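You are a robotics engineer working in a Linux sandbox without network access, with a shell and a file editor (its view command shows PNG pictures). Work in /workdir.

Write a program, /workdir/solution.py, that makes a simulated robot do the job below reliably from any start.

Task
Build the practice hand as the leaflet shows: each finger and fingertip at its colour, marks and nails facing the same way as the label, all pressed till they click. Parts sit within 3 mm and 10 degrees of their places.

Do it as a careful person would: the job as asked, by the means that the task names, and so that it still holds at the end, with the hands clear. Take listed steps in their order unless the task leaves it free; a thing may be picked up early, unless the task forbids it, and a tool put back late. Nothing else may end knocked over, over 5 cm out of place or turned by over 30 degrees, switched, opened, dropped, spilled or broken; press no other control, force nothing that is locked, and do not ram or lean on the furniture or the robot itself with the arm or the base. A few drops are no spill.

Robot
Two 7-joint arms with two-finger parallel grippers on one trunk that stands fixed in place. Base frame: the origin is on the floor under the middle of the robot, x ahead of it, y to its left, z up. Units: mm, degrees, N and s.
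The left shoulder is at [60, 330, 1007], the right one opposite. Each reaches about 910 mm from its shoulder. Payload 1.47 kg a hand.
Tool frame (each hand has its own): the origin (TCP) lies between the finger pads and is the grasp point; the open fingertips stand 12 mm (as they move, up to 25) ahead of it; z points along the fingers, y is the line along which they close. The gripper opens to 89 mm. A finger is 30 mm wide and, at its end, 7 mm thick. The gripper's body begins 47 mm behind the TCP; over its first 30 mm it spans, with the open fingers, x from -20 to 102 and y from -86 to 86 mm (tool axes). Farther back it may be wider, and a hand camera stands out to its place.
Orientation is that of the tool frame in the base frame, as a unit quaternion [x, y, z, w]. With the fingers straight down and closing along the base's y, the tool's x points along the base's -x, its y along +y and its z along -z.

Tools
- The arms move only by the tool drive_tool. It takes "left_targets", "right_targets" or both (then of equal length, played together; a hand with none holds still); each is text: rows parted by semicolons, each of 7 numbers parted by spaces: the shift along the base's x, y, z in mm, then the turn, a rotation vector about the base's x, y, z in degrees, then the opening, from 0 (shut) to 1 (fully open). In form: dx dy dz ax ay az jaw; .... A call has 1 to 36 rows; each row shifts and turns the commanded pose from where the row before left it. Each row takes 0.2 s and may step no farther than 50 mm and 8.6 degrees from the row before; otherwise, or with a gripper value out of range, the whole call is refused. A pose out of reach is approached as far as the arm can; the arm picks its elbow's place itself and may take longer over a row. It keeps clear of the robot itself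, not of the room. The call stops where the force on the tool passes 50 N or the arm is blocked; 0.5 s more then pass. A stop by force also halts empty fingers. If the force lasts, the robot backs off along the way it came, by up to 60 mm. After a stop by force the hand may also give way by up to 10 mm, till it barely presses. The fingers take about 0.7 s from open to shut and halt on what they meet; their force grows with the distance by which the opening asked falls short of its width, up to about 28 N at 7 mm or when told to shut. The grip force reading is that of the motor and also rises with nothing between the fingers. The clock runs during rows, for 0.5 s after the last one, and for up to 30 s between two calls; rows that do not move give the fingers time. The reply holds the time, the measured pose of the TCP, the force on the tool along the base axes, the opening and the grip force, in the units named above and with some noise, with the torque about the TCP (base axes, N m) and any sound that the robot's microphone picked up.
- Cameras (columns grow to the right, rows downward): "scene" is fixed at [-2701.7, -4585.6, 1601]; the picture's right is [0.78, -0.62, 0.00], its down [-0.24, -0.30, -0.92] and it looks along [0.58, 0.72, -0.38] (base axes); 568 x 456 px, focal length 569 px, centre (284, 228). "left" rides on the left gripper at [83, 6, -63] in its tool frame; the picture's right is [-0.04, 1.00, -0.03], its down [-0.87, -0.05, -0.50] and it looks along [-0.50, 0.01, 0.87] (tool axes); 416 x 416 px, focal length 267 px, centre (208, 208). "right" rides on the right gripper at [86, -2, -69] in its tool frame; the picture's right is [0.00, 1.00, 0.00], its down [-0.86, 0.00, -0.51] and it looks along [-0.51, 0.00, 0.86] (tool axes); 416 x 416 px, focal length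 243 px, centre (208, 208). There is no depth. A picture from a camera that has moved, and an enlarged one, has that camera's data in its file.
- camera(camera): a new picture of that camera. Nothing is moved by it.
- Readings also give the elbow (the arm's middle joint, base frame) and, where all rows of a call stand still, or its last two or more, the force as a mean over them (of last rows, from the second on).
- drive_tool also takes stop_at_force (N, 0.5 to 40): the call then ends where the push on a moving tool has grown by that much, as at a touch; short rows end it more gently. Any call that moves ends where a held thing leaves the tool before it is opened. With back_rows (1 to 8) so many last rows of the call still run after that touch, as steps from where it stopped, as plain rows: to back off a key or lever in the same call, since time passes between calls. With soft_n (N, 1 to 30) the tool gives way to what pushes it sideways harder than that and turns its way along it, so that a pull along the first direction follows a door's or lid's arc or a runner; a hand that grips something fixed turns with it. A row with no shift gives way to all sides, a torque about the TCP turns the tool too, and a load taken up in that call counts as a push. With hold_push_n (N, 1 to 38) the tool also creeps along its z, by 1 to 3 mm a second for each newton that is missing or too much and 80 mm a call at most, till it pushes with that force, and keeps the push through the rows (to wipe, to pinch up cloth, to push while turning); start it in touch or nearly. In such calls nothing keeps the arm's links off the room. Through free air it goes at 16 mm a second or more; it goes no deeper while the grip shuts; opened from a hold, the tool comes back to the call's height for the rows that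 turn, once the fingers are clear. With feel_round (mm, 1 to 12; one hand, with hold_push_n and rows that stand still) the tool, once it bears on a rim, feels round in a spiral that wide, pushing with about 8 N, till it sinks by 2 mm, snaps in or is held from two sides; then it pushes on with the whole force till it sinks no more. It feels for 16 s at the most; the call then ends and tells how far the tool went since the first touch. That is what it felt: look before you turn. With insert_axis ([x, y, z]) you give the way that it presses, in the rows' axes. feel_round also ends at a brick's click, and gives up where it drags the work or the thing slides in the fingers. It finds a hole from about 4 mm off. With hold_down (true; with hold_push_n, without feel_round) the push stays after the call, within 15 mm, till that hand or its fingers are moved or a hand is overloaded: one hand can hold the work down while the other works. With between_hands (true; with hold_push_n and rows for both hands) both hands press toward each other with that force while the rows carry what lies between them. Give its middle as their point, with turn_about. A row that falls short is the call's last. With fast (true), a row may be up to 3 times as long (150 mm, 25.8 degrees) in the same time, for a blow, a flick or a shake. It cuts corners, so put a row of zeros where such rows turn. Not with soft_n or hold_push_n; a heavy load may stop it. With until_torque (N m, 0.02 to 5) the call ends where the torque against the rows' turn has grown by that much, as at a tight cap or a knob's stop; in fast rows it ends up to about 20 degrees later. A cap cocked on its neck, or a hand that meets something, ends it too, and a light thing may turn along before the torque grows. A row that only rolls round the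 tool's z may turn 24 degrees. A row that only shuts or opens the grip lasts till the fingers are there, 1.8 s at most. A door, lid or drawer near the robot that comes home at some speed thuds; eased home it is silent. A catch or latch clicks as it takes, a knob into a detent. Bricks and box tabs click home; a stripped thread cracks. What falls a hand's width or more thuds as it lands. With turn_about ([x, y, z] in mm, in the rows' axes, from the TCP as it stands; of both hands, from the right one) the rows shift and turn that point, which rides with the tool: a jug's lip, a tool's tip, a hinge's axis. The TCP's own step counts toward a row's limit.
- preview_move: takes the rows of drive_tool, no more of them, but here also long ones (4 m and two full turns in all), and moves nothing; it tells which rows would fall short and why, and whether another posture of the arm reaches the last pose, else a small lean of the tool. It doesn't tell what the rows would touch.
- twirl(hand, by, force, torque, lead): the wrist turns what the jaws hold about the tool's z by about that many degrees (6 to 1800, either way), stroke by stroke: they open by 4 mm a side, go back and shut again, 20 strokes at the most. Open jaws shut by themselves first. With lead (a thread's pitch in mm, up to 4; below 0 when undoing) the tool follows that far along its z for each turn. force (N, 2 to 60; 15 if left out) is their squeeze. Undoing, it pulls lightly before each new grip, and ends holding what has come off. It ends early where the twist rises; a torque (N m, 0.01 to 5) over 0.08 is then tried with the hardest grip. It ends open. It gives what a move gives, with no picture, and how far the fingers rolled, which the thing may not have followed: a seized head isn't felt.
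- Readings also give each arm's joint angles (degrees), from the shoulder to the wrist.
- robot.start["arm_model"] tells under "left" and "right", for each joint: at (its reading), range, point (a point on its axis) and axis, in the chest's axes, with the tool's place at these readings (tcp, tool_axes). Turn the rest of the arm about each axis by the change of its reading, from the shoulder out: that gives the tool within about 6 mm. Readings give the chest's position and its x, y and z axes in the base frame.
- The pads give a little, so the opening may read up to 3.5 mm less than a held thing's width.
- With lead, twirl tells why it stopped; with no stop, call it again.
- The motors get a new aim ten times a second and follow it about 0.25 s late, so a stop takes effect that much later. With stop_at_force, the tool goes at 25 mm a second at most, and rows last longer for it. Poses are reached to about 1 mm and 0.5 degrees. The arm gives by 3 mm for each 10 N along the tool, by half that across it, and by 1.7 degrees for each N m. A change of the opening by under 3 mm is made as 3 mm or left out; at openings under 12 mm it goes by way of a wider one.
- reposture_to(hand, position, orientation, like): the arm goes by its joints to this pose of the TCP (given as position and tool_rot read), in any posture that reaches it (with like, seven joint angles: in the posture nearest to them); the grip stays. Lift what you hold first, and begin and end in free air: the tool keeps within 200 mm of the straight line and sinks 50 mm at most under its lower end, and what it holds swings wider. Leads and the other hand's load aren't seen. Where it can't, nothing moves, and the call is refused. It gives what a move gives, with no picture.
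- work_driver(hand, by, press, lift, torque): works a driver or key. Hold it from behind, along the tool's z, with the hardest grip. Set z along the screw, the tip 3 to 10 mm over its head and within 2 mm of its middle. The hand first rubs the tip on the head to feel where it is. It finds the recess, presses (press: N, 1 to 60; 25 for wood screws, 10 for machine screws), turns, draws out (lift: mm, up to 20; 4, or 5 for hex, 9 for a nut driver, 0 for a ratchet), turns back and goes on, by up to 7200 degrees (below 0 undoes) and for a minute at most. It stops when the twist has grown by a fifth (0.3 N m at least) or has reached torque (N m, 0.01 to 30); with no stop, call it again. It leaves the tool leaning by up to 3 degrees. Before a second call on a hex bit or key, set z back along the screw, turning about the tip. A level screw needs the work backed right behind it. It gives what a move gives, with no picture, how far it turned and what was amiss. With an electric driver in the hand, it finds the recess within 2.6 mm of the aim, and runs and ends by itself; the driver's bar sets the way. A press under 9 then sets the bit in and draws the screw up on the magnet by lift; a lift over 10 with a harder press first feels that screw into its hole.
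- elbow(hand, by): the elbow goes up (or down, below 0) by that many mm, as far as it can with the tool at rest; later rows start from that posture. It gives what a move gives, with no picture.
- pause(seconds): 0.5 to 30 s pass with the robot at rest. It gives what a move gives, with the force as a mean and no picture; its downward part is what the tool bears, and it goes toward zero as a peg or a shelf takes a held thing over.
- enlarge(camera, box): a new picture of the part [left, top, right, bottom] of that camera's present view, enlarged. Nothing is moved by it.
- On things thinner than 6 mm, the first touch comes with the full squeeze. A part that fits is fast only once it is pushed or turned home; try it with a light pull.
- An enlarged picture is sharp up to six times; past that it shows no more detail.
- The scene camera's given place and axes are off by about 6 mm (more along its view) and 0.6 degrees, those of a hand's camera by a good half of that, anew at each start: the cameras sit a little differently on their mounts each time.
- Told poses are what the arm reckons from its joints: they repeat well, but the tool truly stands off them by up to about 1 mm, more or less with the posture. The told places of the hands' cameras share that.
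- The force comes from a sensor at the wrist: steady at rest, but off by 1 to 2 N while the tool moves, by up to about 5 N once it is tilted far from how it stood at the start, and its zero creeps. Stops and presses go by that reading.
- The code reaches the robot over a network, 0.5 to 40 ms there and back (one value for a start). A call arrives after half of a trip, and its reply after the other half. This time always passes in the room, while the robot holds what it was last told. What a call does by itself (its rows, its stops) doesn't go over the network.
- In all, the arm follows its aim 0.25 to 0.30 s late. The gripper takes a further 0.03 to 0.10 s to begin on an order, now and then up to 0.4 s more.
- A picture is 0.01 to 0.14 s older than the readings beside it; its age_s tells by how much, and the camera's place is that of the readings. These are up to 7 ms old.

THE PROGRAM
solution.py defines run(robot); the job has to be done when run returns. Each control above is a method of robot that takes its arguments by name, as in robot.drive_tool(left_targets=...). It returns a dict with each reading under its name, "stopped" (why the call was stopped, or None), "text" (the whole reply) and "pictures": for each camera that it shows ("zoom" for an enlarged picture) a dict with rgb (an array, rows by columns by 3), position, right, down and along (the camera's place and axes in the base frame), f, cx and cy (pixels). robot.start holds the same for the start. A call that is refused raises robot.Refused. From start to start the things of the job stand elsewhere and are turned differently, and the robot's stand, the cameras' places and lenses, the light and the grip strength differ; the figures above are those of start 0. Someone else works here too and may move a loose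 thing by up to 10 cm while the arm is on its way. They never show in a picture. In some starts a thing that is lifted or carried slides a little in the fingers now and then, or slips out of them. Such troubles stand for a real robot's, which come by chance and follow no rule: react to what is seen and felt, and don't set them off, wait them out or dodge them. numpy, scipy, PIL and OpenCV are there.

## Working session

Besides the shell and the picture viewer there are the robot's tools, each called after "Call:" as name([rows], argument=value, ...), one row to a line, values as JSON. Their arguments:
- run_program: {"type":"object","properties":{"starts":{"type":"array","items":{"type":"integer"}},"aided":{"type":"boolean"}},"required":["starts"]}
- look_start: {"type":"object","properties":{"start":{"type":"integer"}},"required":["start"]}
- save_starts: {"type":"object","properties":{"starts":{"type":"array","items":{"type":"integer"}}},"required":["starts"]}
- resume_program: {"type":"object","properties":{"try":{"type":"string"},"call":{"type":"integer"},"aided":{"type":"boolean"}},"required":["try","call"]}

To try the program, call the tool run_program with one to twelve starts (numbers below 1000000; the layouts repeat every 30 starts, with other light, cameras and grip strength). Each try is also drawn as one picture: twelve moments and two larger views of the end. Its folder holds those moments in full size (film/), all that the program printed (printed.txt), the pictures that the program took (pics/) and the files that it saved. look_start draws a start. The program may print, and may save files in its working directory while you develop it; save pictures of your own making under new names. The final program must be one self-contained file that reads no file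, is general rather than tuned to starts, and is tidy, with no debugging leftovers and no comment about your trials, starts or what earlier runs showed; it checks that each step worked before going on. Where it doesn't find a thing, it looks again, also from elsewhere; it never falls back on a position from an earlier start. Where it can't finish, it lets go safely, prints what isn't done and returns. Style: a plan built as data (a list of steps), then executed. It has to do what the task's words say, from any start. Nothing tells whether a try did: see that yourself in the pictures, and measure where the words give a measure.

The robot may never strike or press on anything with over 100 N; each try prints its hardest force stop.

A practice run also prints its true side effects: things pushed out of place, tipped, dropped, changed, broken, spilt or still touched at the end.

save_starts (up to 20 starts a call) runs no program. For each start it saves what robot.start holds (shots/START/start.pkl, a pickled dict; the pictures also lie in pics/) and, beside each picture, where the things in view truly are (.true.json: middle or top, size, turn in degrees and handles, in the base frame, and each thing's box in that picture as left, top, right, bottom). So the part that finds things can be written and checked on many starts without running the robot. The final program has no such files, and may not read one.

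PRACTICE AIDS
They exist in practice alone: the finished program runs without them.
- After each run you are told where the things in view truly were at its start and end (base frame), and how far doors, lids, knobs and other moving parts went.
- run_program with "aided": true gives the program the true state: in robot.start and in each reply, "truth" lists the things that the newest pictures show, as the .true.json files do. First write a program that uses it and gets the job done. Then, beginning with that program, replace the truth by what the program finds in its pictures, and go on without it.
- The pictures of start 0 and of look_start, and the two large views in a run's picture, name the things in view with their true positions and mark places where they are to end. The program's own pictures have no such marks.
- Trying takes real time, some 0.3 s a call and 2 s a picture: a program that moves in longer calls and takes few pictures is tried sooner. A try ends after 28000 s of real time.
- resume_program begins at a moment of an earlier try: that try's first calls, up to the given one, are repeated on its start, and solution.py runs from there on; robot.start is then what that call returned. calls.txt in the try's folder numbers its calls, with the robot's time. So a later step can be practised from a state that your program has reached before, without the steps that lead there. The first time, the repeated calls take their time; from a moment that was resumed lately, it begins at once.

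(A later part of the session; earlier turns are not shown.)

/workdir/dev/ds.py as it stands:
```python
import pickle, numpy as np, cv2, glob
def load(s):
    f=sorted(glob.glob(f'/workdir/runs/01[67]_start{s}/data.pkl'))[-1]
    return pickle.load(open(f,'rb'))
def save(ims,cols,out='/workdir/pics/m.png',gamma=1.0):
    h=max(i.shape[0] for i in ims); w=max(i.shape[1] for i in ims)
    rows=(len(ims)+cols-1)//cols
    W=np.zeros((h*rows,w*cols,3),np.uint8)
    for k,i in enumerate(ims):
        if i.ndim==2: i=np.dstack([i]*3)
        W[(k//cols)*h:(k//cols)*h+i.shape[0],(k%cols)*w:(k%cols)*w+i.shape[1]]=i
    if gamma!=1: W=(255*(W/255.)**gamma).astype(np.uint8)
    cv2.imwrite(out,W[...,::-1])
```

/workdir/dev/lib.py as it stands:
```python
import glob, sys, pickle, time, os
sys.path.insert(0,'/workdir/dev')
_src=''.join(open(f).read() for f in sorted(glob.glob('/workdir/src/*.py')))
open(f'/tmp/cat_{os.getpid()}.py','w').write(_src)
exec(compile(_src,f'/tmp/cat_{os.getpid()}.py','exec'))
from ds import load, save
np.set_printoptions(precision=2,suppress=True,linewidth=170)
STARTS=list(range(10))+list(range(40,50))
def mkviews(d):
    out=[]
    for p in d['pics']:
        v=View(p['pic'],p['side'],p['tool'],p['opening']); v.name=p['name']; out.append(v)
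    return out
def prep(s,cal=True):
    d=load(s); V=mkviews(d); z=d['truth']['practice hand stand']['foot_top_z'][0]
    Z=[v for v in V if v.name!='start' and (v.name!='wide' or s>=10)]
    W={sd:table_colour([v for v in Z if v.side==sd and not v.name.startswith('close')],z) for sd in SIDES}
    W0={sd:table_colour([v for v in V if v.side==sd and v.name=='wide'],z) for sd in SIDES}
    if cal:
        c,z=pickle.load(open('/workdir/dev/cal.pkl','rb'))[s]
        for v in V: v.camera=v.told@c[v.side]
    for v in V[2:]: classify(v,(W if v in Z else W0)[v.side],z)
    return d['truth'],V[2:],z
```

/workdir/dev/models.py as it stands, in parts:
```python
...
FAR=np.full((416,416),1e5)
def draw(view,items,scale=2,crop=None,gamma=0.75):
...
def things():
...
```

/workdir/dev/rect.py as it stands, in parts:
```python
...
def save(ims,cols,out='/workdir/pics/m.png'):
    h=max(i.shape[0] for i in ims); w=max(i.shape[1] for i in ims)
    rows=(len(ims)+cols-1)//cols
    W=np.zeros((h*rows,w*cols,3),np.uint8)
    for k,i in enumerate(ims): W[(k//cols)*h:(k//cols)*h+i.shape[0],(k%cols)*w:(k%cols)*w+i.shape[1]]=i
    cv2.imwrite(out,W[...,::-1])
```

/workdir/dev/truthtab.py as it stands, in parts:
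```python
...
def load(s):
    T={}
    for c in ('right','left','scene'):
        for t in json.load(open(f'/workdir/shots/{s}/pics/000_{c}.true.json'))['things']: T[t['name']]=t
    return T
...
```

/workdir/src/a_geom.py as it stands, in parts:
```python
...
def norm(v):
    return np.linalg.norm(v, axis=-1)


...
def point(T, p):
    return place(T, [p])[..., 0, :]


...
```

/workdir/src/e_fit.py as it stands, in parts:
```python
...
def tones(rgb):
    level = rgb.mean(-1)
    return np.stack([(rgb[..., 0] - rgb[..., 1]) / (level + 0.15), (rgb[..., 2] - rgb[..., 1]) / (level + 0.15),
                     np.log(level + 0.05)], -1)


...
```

View /workdir/pics/m.png

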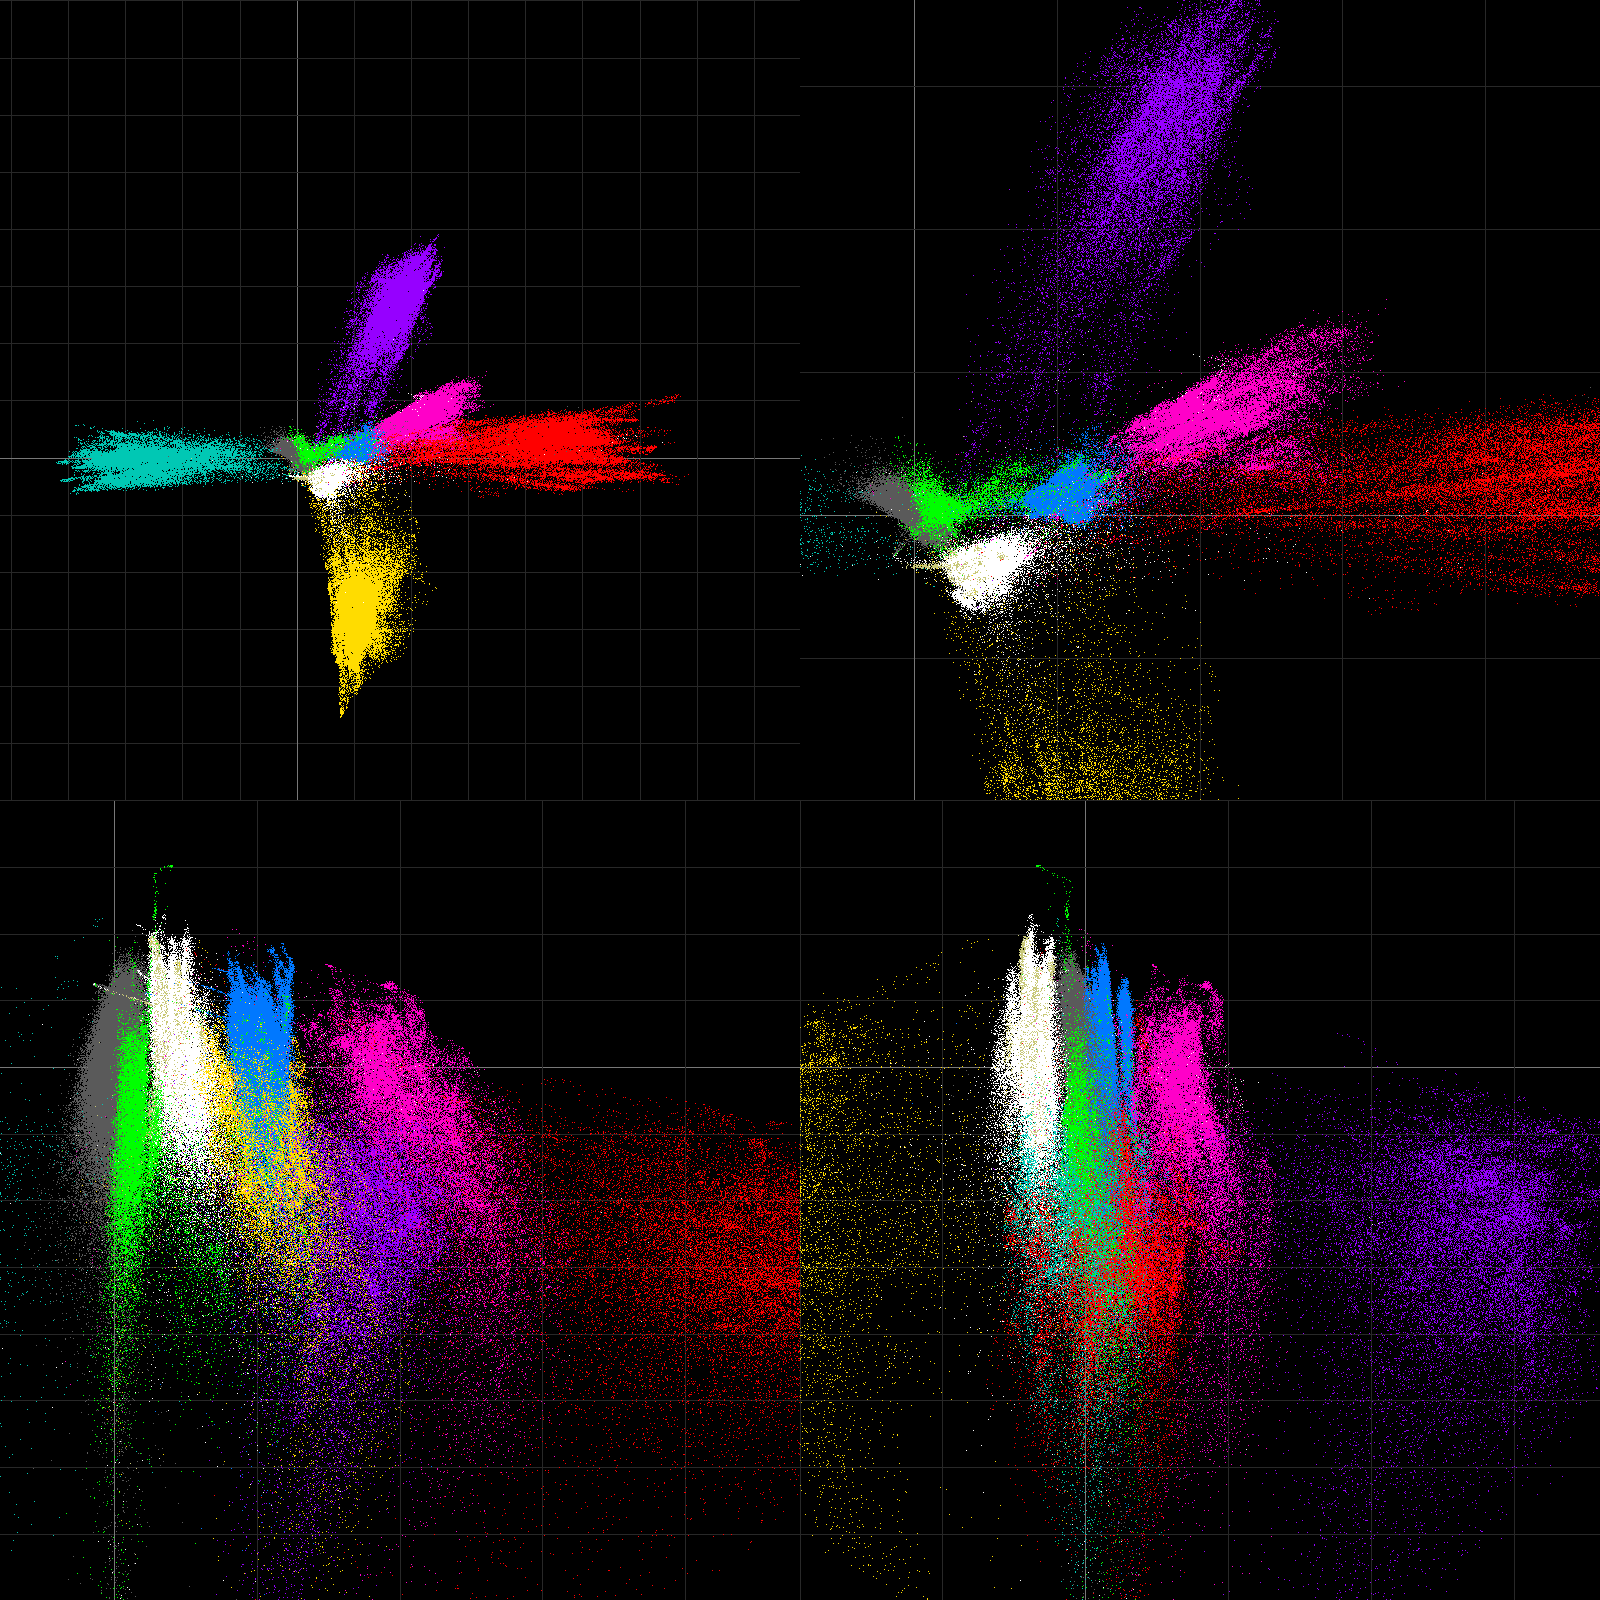

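```bash
cd /workdir && export OMP_NUM_THREADS=1 OPENBLAS_NUM_THREADS=1 && cat > /tmp/v1.py <<'E'
exec(open('/workdir/dev/lib.py').read()); exec(open('/workdir/dev/models.py').read()); exec(open('dev/params.py').read())
TH={t.name:t for t in things()}
cal=pickle.load(open('/workdir/dev/cal.pkl','rb'))
TR={s:load(s)['truth'] for s in STARTS}; pickle.dump(TR,open('dev/truths.pkl','wb'))
print(TR[2]['plastic thumb'])
for m in ['plastic thumb','plastic long finger','plastic little finger','red fingertip']:
  print(m)
  for s in STARTS:
    t=TR[s][m]; I=pickle.load(open(f'dev/inst_{s}.pkl','rb')); z=TR[s]['practice hand stand']['foot_top_z'][0]
    print(s,t.get('size'),t['tilt'],np.array(t['foot_top_z'])-z,'c',t['centre'][2]-z,'fit',(point(I[m],TH[m].shape.middle)-t['centre']).round(1),'cal %.1f'%(cal[s][1]-z),'up in part',I[m][2,:3])
E
python3 /tmp/v1.py
```

```text
{'name': 'plastic thumb', 'centre': [729.0, -315.0, 782.0], 'size': [18.0, 18.0, 55.0], 'yaw': 42.0, 'tilt': 108, 'foot_top_z': [764.0, 801.0]}
plastic thumb
0 [18.0, 18.0, 55.0] 91 [ 3. 26.] c 14.0 fit [-1.4 -0.2 -1.8] cal 0.2 up in part [ 0.97 -0.26 -0.  ]
1 [18.0, 18.0, 55.0] 91 [ 3. 26.] c 14.0 fit [ 0.1  0.9 -3.2] cal -1.6 up in part [0.98 0.21 0.02]
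2 [18.0, 18.0, 55.0] 108 [-5. 32.] c 13.0 fit [ 0.1  0.4 -2.9] cal -0.3 up in part [ 0.93  0.2  -0.31]
3 [18.0, 18.0, 55.0] 91 [ 3. 26.] c 15.0 fit [-0.4 -0.5 -2.6] cal 0.2 up in part [ 0.97 -0.25  0.02]
4 [18.0, 18.0, 55.0] 91 [ 3. 25.] c 14.0 fit [ 0.1  0.1 -3.3] cal -0.9 up in part [ 0.97  0.24 -0.  ]
5 [18.0, 18.0, 55.0] 91 [ 3. 26.] c 14.0 fit [-0.  -0.8 -3.6] cal -2.5 up in part [ 0.97  0.25 -0.02]
6 [18.0, 18.0, 55.0] 91 [ 3. 26.] c 14.0 fit [-0.4  0.1 -3.1] cal -0.2 up in part [ 0.97  0.26 -0.01]
7 [18.0, 18.0, 55.0] 91 [ 4. 26.] c 15.0 fit [ 0.5 -0.  -3.5] cal 0.6 up in part [ 0.97 -0.26 -0.02]
8 [18.0, 18.0, 55.0] 91 [-4. 22.] c 9.0 fit [ 0.3  0.1 -3.6] cal 0.8 up in part [ 0.75  0.67 -0.  ]
9 [18.0, 18.0, 55.0] 91 [ 5. 25.] c 15.0 fit [ 1.3  0.1 -3.1] cal -0.9 up in part [ 0.99  0.1  -0.01]
40 [18.0, 18.0, 55.0] 91 [ 3. 26.] c 14.0 fit [-0.2 -1.9 -4.4] cal -1.6 up in part [ 0.96  0.27 -0.01]
41 [18.0, 18.0, 55.0] 91 [ 4. 26.] c 15.0 fit [ 0.4 -0.6 -3.4] cal -0.4 up in part [ 0.97  0.24 -0.02]
42 [18.0, 18.0, 55.0] 91 [ 3. 26.] c 14.0 fit [-0.   0.6 -4. ] cal -1.4 up in part [ 0.97 -0.25 -0.01]
43 [18.0, 18.0, 55.0] 91 [-4. 22.] c 9.0 fit [-0.3  1.6 -4.1] cal 0.5 up in part [ 0.75 -0.66  0.01]
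44 [18.0, 18.0, 55.0] 91 [ 4. 26.] c 15.0 fit [-1.4 -1.2 -1.9] cal 0.7 up in part [ 0.96  0.29 -0.01]
45 [18.0, 18.0, 55.0] 91 [-4. 22.] c 9.0 fit [-0.1 -0.8 -1.2] cal 0.4 up in part [ 0.92  0.39 -0.02]
46 [18.0, 18.0, 55.0] 91 [-1. 18.] c 8.0 fit [-0.3 -1.2 -1.8] cal -0.8 up in part [-0.43  0.9  -0.01]
47 [18.0, 18.0, 55.0] 91 [-3. 20.] c 9.0 fit [-1.4 -1.4 -4.9] cal -2.1 up in part [ 0.97 -0.24 -0.  ]
48 [18.0, 18.0, 55.0] 91 [ 3. 26.] c 15.0 fit [-1.1  0.4 -5.2] cal -0.7 up in part [0.32 0.95 0.01]
49 [18.0, 18.0, 55.0] 91 [-1. 18.] c 9.0 fit [-1.2 -1.4 -1.2] cal -0.2 up in part [0.79 0.61 0.01]
plastic long finger
0 [18.0, 18.0, 80.0] 0 [ 6. 86.] c 46.0 fit [-0.8 -0.8 -2.6] cal 0.2 up in part [0.01 0.   1.  ]
1 [18.0, 18.0, 80.0] 0 [ 7. 87.] c 47.0 fit [ 0.1 -0.4 -3.4] cal -1.6 up in part [-0.  0.  1.]
2 [18.0, 18.0, 80.0] 0 [ 7. 87.] c 47.0 fit [ 0.7 -0.3 -2.4] cal -0.3 up in part [-0. -0.  1.]
3 [18.0, 18.0, 80.0] 0 [ 7. 87.] c 47.0 fit [-0.4 -0.4 -1.6] cal 0.2 up in part [-0.  0.  1.]
4 [18.0, 18.0, 80.0] 0 [ 7. 87.] c 47.0 fit [ 0.2  0.1 -3. ] cal -0.9 up in part [0. 0. 1.]
5 [18.0, 18.0, 80.0] 0 [ 7. 87.] c 47.0 fit [-0.4 -0.7 -3. ] cal -2.5 up in part [0. 0. 1.]
6 [18.0, 18.0, 80.0] 0 [ 6. 86.] c 46.0 fit [ 0.3  0.3 -1.8] cal -0.2 up in part [-0.  0.  1.]
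7 [18.0, 18.0, 80.0] 0 [ 7. 87.] c 47.0 fit [ 0.6 -0.6 -1.9] cal 0.6 up in part [0. 0. 1.]
8 [18.0, 18.0, 80.0] 0 [ 7. 87.] c 47.0 fit [ 0.3 -0.2 -2.2] cal 0.8 up in part [-0.  0.  1.]
9 [18.0, 18.0, 80.0] 0 [ 7. 87.] c 47.0 fit [ 1.3 -0.4 -2.7] cal -0.9 up in part [0. 0. 1.]
40 [18.0, 18.0, 80.0] 0 [ 7. 87.] c 47.0 fit [ 0.7 -0.1 -2.9] cal -1.6 up in part [ 0.   -0.01  1.  ]
41 [18.0, 18.0, 80.0] 0 [ 7. 87.] c 47.0 fit [ 0.6  0.1 -2.3] cal -0.4 up in part [0. 0. 1.]
42 [18.0, 18.0, 80.0] 0 [ 7. 87.] c 47.0 fit [ 0.1  0.4 -3.4] cal -1.4 up in part [ 0. -0.  1.]
43 [18.0, 18.0, 80.0] 0 [ 7. 87.] c 47.0 fit [-0.4  0.9 -3.3] cal 0.5 up in part [0. 0. 1.]
44 [18.0, 18.0, 80.0] 0 [ 7. 87.] c 47.0 fit [ 0.4  0.4 -1.8] cal 0.7 up in part [-0. -0.  1.]
45 [18.0, 18.0, 80.0] 0 [ 7. 87.] c 47.0 fit [ 0.7  0.4 -1.7] cal 0.4 up in part [0. 0. 1.]
46 [18.0, 18.0, 80.0] 0 [ 7. 87.] c 47.0 fit [ 2.2 -0.2 -3.8] cal -0.8 up in part [0. 0. 1.]
47 [18.0, 18.0, 80.0] 0 [ 7. 87.] c 47.0 fit [-0.1  0.  -2.7] cal -2.1 up in part [ 0. -0.  1.]
48 [18.0, 18.0, 80.0] 0 [ 7. 87.] c 47.0 fit [ 0.2  0.9 -3.1] cal -0.7 up in part [-0.  0.  1.]
49 [18.0, 18.0, 80.0] 0 [ 7. 87.] c 47.0 fit [-0.2 -1.3 -1.3] cal -0.2 up in part [-0.01 -0.    1.  ]
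plastic little finger
0 [18.0, 18.0, 60.0] 90 [ 1. 27.] c 14.0 fit [-1.5 -0.9 -1.7] cal 0.2 up in part [-0.93  0.36 -0.01]
1 [18.0, 18.0, 60.0] 90 [ 1. 27.] c 14.0 fit [ 1.3  0.9 -3. ] cal -1.6 up in part [-0.73  0.69 -0.01]
2 [18.0, 18.0, 60.0] 0 [ 7. 67.] c 37.0 fit [ 0.3 -0.1 -2.3] cal -0.3 up in part [-0. -0.  1.]
3 [18.0, 18.0, 60.0] 90 [ 0. 18.] c 9.0 fit [-1.2 -1.7 -2.9] cal 0.2 up in part [-0.6   0.8   0.06]
4 [18.0, 18.0, 60.0] 90 [ 3. 25.] c 14.0 fit [ 1.1  0.4 -2.6] cal -0.9 up in part [ 0.96 -0.28 -0.02]
5 [18.0, 18.0, 60.0] 90 [ 3. 26.] c 14.0 fit [-0.2 -1.2 -3.8] cal -2.5 up in part [ 0.96 -0.26 -0.01]
6 [18.0, 18.0, 60.0] 0 [ 7. 67.] c 37.0 fit [-0.4  0.1 -2.4] cal -0.2 up in part [-0.01 -0.01  1.  ]
7 [18.0, 18.0, 60.0] 0 [ 7. 67.] c 37.0 fit [ 0.5 -0.2 -0.9] cal 0.6 up in part [ 0.   -0.01  1.  ]
8 [18.0, 18.0, 60.0] 90 [ 3. 26.] c 15.0 fit [ 0.2  0.5 -3.4] cal 0.8 up in part [ 0.97  0.23 -0.01]
9 [18.0, 18.0, 60.0] 90 [ 3. 26.] c 15.0 fit [ 1.7 -0.5 -3.5] cal -0.9 up in part [ 0.96  0.26 -0.01]
40 [18.0, 18.0, 60.0] 90 [-3. 20.] c 8.0 fit [ 1.4 -1.  -1.4] cal -1.6 up in part [-0.97  0.22 -0.03]
41 [18.0, 18.0, 60.0] 90 [ 4. 26.] c 15.0 fit [ 0.5 -0.8 -2.8] cal -0.4 up in part [-0.97  0.22 -0.01]
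42 [18.0, 18.0, 60.0] 90 [ 3. 26.] c 14.0 fit [ 0.6  0.9 -2.7] cal -1.4 up in part [-0.54  0.84 -0.  ]
43 [18.0, 18.0, 60.0] 91 [-2. 19.] c 9.0 fit [-0.3  0.8 -2.1] cal 0.5 up in part [-0.98  0.19 -0.01]
44 [18.0, 18.0, 60.0] 90 [ 4. 26.] c 15.0 fit [ 1.2 -0.5 -1.9] cal 0.7 up in part [-0.12  0.99  0.01]
45 [18.0, 18.0, 60.0] 90 [ 3. 26.] c 15.0 fit [ 0.2  0.7 -1.6] cal 0.4 up in part [ 0.29  0.96 -0.02]
46 [18.0, 18.0, 60.0] 0 [ 7. 67.] c 37.0 fit [ 1.2 -0.8 -2.8] cal -0.8 up in part [-0.  0.  1.]
47 [18.0, 18.0, 60.0] 90 [ 3. 26.] c 15.0 fit [ 1.  -0.4 -2.7] cal -2.1 up in part [ 0.98  0.18 -0.02]
48 [18.0, 18.0, 60.0] 90 [ 3. 26.] c 14.0 fit [ 0.1  0.7 -2.3] cal -0.7 up in part [-0.98 -0.19 -0.01]
49 [18.0, 18.0, 60.0] 90 [ 3. 26.] c 14.0 fit [-0.1 -1.4 -2.1] cal -0.2 up in part [-0.97 -0.23 -0.  ]
red fingertip
0 [16.0, 17.0, 35.0] 0 [ 6. 41.] c 23.0 fit [-1.  -0.4 -0.2] cal 0.2 up in part [-0.  0.  1.]
1 [16.0, 17.0, 35.0] 90 [ 5. 22.] c 14.0 fit [ 0.3 -0.2 -2.5] cal -1.6 up in part [1.   0.04 0.  ]
2 [16.0, 17.0, 35.0] 0 [ 6. 41.] c 24.0 fit [ 0.3  0.3 -1.5] cal -0.3 up in part [ 0.01 -0.01  1.  ]
3 [16.0, 17.0, 35.0] 0 [ 6. 41.] c 24.0 fit [ 0.1  0.6 -0.7] cal 0.2 up in part [-0.01 -0.01  1.  ]
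4 [16.0, 17.0, 35.0] 90 [ 5. 22.] c 14.0 fit [ 0.2  0.4 -2.1] cal -0.9 up in part [1.   0.05 0.  ]
5 [16.0, 17.0, 35.0] 0 [ 6. 41.] c 23.0 fit [ 0.2 -1.  -1.4] cal -2.5 up in part [-0.   -0.01  1.  ]
6 [16.0, 17.0, 35.0] 90 [ 5. 22.] c 14.0 fit [-0.3 -0.2 -1.1] cal -0.2 up in part [ 1.    0.06 -0.  ]
7 [16.0, 17.0, 35.0] 90 [ 6. 23.] c 14.0 fit [ 0.3 -0.2 -0.3] cal 0.6 up in part [ 1.    0.05 -0.01]
8 [16.0, 17.0, 35.0] 90 [ 6. 22.] c 14.0 fit [-1.   0.6 -1. ] cal 0.8 up in part [ 1.    0.03 -0.01]
9 [16.0, 17.0, 35.0] 90 [ 6. 23.] c 14.0 fit [ 0.6 -0.3 -3. ] cal -0.9 up in part [ 1.    0.06 -0.01]
40 [16.0, 17.0, 35.0] 90 [ 5. 22.] c 14.0 fit [ 0.2 -1.5 -2.4] cal -1.6 up in part [1.   0.05 0.01]
41 [16.0, 17.0, 35.0] 0 [ 6. 41.] c 24.0 fit [ 0.4 -0.4 -1.5] cal -0.4 up in part [ 0.01 -0.02  1.  ]
42 [16.0, 17.0, 35.0] 90 [ 5. 22.] c 14.0 fit [ 0.2  0.  -2. ] cal -1.4 up in part [1.   0.06 0.  ]
43 [16.0, 17.0, 35.0] 0 [ 6. 41.] c 23.0 fit [-1.2  1.8  0.1] cal 0.5 up in part [-0.   -0.01  1.  ]
44 [16.0, 17.0, 35.0] 90 [ 6. 23.] c 14.0 fit [-0.2 -0.4 -0.4] cal 0.7 up in part [ 1.    0.07 -0.  ]
45 [16.0, 17.0, 35.0] 90 [ 6. 23.] c 14.0 fit [-0.1  0.2 -1. ] cal 0.4 up in part [ 1.    0.03 -0.01]
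46 [16.0, 17.0, 35.0] 0 [ 6. 41.] c 23.0 fit [ 1.2 -0.9 -0.6] cal -0.8 up in part [0. 0. 1.]
47 [16.0, 17.0, 35.0] 90 [ 5. 23.] c 14.0 fit [ 0.1 -0.1 -2.3] cal -2.1 up in part [ 1.   -0.07 -0.  ]
48 [16.0, 17.0, 35.0] 90 [ 6. 22.] c 14.0 fit [-0.9  0.5 -2.5] cal -0.7 up in part [ 1.    0.04 -0.01]
49 [16.0, 17.0, 35.0] 90 [ 5. 22.] c 14.0 fit [-0.7 -1.3 -0.9] cal -0.2 up in part [ 1.    0.03 -0.  ]
```

```bash
cd /workdir && export OMP_NUM_THREADS=1 OPENBLAS_NUM_THREADS=1 && cat > /tmp/v1.py <<'E'
exec(open('/workdir/dev/lib.py').read()); exec(open('/workdir/dev/models.py').read()); exec(open('dev/params.py').read())
TH={t.name:t for t in things()}
ims=[]
for s in [0,4,7,8,9,41,44,46]:
    tr,V,z=prep(s); I=pickle.load(open(f'dev/inst_{s}.pkl','rb')); seen=set()
    for v in V:
        m=v.name[6:]
        if 'close plastic' in v.name and tr[m]['tilt']>20 and m not in seen:
            seen.add(m)
            T=fit(TH[m].shape,I[m],[v],[FAR]); print(s,m,(point(T,TH[m].shape.middle)-tr[m]['centre'])@v.camera[:3,:3],norm(v.eye-tr[m]['centre']))
            ims.append(draw(v,[(TH[m].shape,T)],2,540))
save(ims[:6],3)
E
python3 /tmp/v1.py
```

```text
0 plastic index finger [1.32 0.41 4.55] 209.8537360603553
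0 plastic little finger [-1.51 -0.65  3.41] 210.54070748668428
0 plastic thumb [-0.7   0.08  5.15] 210.05429894038397
4 plastic little finger [ 0.05 -2.1   3.86] 217.1345317233046
4 plastic thumb [ 0.27 -1.31  5.66] 217.7102524682202
8 plastic little finger [-0.2  -0.48  4.88] 197.47438700207573
8 plastic thumb [-0.29 -0.86  4.87] 198.0842389681396
41 plastic thumb [-0.14 -0.59  5.54] 209.08236260610596
41 plastic index finger [ 0.34 -0.77  5.23] 208.9526449553858
46 plastic thumb [ 1.06 -0.34  3.29] 210.9598874442754
```

View /workdir/pics/m.png

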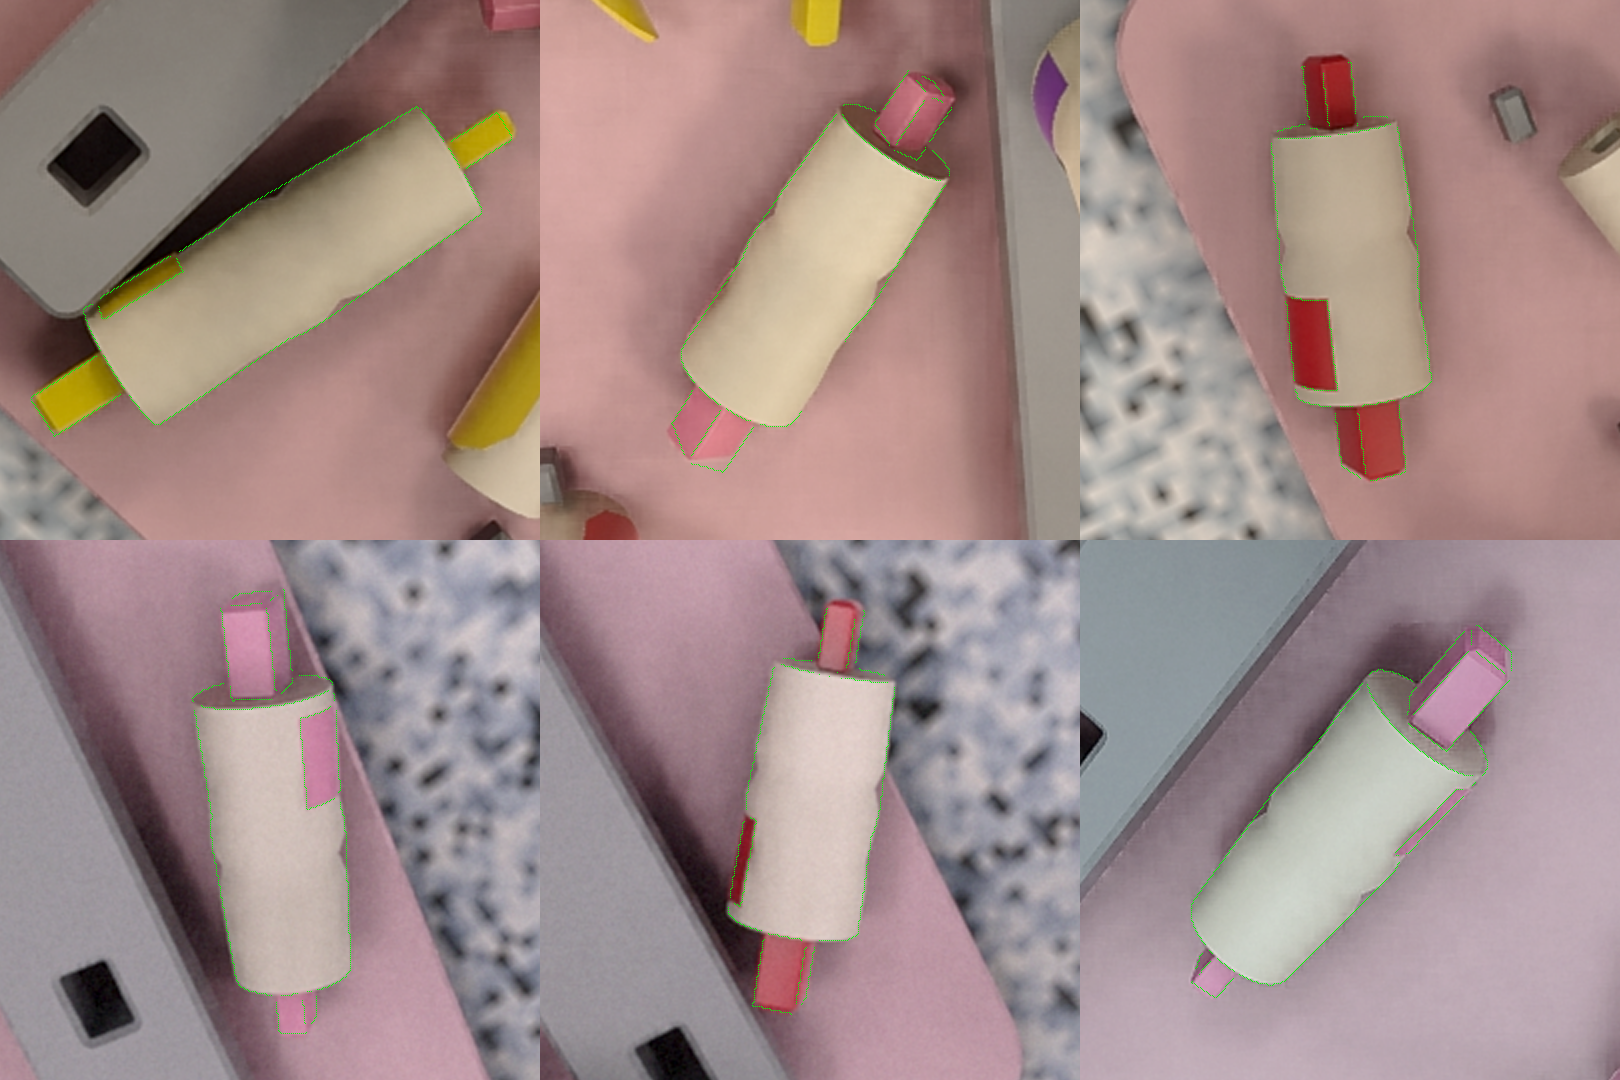

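```bash
cd /workdir && export OMP_NUM_THREADS=1 OPENBLAS_NUM_THREADS=1 && cat > dev/t_looks.py <<'E'
import numpy as np
R=np.load('/tmp/tones.npy'); names={0:'red',1:'yellow',2:'teal',3:'purple',4:'pink',5:'cream',6:'board',7:'grey',11:'table'}
R[R[:,3]==20,3]=5
for m,n in names.items():
    x=R[R[:,3]==m,:3]
    for lo,hi in ([(-9,9)] if m<4 else [(-.35,9),(-9,-.35)]):
        y=x[(x[:,2]>lo)&(x[:,2]<hi)]; w=np.ones(len(y))
        for _ in range(10):
            mu=w@y/w.sum(); C=((y-mu).T*w)@(y-mu)/len(y); d=np.einsum('ni,ij,nj->n',y-mu,np.linalg.inv(C),y-mu); w=13/(10+d)
        s=np.sqrt(np.diag(C)); print(n,len(y),mu.round(3),s.round(3),(C/np.outer(s,s))[[0,0,1],[1,2,2]].round(2))
for m in (4,6,5):
  print(names[m],[np.median(R[(R[:,3]==m)&(R[:,4]==s),:2],0).round(2).tolist() for s in np.unique(R[:,4])])
E
python3 dev/t_looks.py
```

```text
red 29300 [ 1.045  0.052 -0.703] [0.252 0.068 0.272] [ 0.05 -0.32  0.01]
yellow 30169 [ 0.27  -0.662 -0.296] [0.061 0.138 0.258] [ 0.1  -0.54 -0.17]
teal 21984 [-0.647 -0.014 -0.553] [0.172 0.048 0.24 ] [ 0.16 -0.18 -0.16]
purple 23863 [ 0.428  0.653 -0.642] [0.081 0.136 0.306] [0.72 0.18 0.05]
pink 22985 [ 0.489  0.16  -0.053] [0.07  0.042 0.149] [ 0.57 -0.4  -0.1 ]
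pink 7918 [ 0.602  0.196 -0.625] [0.096 0.073 0.254] [ 0.58 -0.21 -0.1 ]
cream 65055 [ 0.103 -0.09   0.115] [0.026 0.018 0.167] [ 0.29 -0.42 -0.04]
cream 3181 [ 0.17  -0.079 -0.523] [0.083 0.055 0.181] [ 0.12 -0.21 -0.17]
board 54493 [0.25  0.028 0.06 ] [0.027 0.017 0.137] [ 0.24 -0.2   0.06]
board 3376 [ 0.29   0.051 -0.545] [0.048 0.032 0.182] [ 0.15 -0.19 -0.21]
grey 55149 [ 0.039 -0.003 -0.102] [0.046 0.015 0.128] [ 0.57  0.05 -0.06]
grey 11780 [ 0.053  0.013 -0.527] [0.064 0.025 0.184] [ 0.47 -0.2  -0.47]
table 57526 [-0.003 -0.001  0.061] [0.021 0.018 0.146] [-0.82  0.51 -0.57]
table 4900 [-0.016  0.019 -0.631] [0.043 0.028 0.337] [-0.44 -0.2   0.02]
pink [[0.61, 0.09], [0.58, 0.23], [0.5, 0.18], [0.53, 0.24], [0.48, 0.15], [0.54, 0.21], [0.37, 0.04], [0.53, 0.17], [0.48, 0.14], [0.59, 0.16], [0.46, 0.19], [0.55, 0.18], [0.44, 0.14], [0.56, 0.18], [0.49, 0.16], [0.51, 0.19], [0.54, 0.14], [0.46, 0.14], [0.46, 0.18], [0.43, 0.18]]
board [[0.27, 0.01], [0.28, 0.05], [0.27, 0.02], [0.27, 0.07], [0.23, 0.02], [0.24, 0.03], [0.23, 0.01], [0.29, 0.01], [0.23, 0.02], [0.29, 0.0], [0.24, 0.03], [0.3, 0.04], [0.22, 0.03], [0.23, 0.01], [0.25, 0.02], [0.28, 0.07], [0.27, 0.04], [0.25, 0.03], [0.23, 0.03], [0.22, 0.04]]
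cream [[0.1, -0.13], [0.15, -0.07], [0.12, -0.1], [0.11, -0.06], [0.09, -0.1], [0.11, -0.07], [0.09, -0.11], [0.12, -0.1], [0.08, -0.1], [0.11, -0.12], [0.1, -0.08], [0.13, -0.1], [0.09, -0.08], [0.08, -0.1], [0.08, -0.09], [0.11, -0.08], [0.09, -0.1], [0.09, -0.09], [0.08, -0.09], [0.08, -0.08]]
```

```bash
cd /workdir && export OMP_NUM_THREADS=1 OPENBLAS_NUM_THREADS=1 && cat > /tmp/v3.py <<'E'
import numpy as np
R=np.load('/tmp/tones.npy'); B=R[R[:,3]==6]; D=[]
for s in np.unique(B[:,4]):
    o=[]
    for sd in (0,1):
        x=B[(B[:,4]==s)&(B[:,6]==sd),:3].copy(); m=np.median(x[x[:,2]>-.15],0); o.append(m.round(3)); x[:,:2]-=m[:2]; D.append(x)
    if s<6: print(s,o)
D=np.concatenate(D)
for lo in np.arange(-1.4,.5,.2):
    x=D[(D[:,2]>lo)&(D[:,2]<lo+.2)]; print(round(lo,1),len(x),np.percentile(x[:,0],[2,16,50,84,98]).round(3),np.percentile(x[:,1],[2,16,50,84,98]).round(3))
x=R[(R[:,3]==4)&(R[:,4]==6)]
for lo in np.arange(-1,.5,.25):
    y=x[(x[:,2]>lo)&(x[:,2]<lo+.25)]
    if len(y): print('pink6',lo,len(y),np.percentile(y[:,0],[16,50,84]).round(3),np.percentile(y[:,1],[16,50,84]).round(3))
E
python3 /tmp/v3.py
```

```text
0.0 [array([ 0.27 ,  0.008, -0.008]), array([0.282, 0.   , 0.003])]
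1.0 [array([ 0.282,  0.048, -0.008]), array([0.3  , 0.043, 0.12 ])]
2.0 [array([0.265, 0.019, 0.034]), array([0.273, 0.021, 0.059])]
3.0 [array([0.262, 0.07 , 0.152]), array([0.273, 0.074, 0.244])]
4.0 [array([0.231, 0.021, 0.066]), array([0.24 , 0.017, 0.15 ])]
5.0 [array([0.241, 0.027, 0.038]), array([0.256, 0.032, 0.036])]
-1.4 48 [-0.167 -0.007  0.054  0.098  0.138] [-0.012  0.003  0.035  0.059  0.08 ]
-1.2 99 [-0.184  0.001  0.052  0.087  0.127] [-0.018  0.01   0.042  0.073  0.092]
-1.0 246 [-0.098  0.     0.059  0.092  0.127] [-0.037  0.014  0.036  0.06   0.08 ]
-0.8 662 [-0.141 -0.003  0.057  0.093  0.126] [-0.023  0.012  0.035  0.059  0.094]
-0.6 1635 [-0.151  0.008  0.038  0.068  0.1  ] [-0.026  0.005  0.022  0.049  0.076]
-0.4 3995 [-0.123 -0.001  0.015  0.031  0.057] [-0.021 -0.002  0.007  0.019  0.039]
-0.2 14310 [-0.023 -0.002  0.007  0.017  0.028] [-0.014 -0.003  0.002  0.008  0.019]
-0.0 27611 [-0.02  -0.009 -0.     0.008  0.017] [-0.01  -0.004 -0.     0.004  0.01 ]
0.2 9074 [-0.032 -0.018 -0.008  0.001  0.009] [-0.011 -0.006 -0.002  0.002  0.006]
0.4 143 [-0.032 -0.025 -0.015 -0.006  0.003] [-0.018 -0.015 -0.009 -0.004 -0.   ]
pink6 -1.0 46 [0.332 0.505 0.646] [0.021 0.04  0.071]
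pink6 -0.75 107 [0.293 0.31  0.437] [0.007 0.018 0.031]
pink6 -0.5 224 [0.26  0.281 0.318] [0.005 0.009 0.022]
pink6 -0.25 468 [0.256 0.345 0.486] [0.001 0.026 0.094]
pink6 0.0 288 [0.374 0.438 0.472] [0.072 0.096 0.111]
pink6 0.25 8 [0.235 0.244 0.282] [0.014 0.016 0.029]
```

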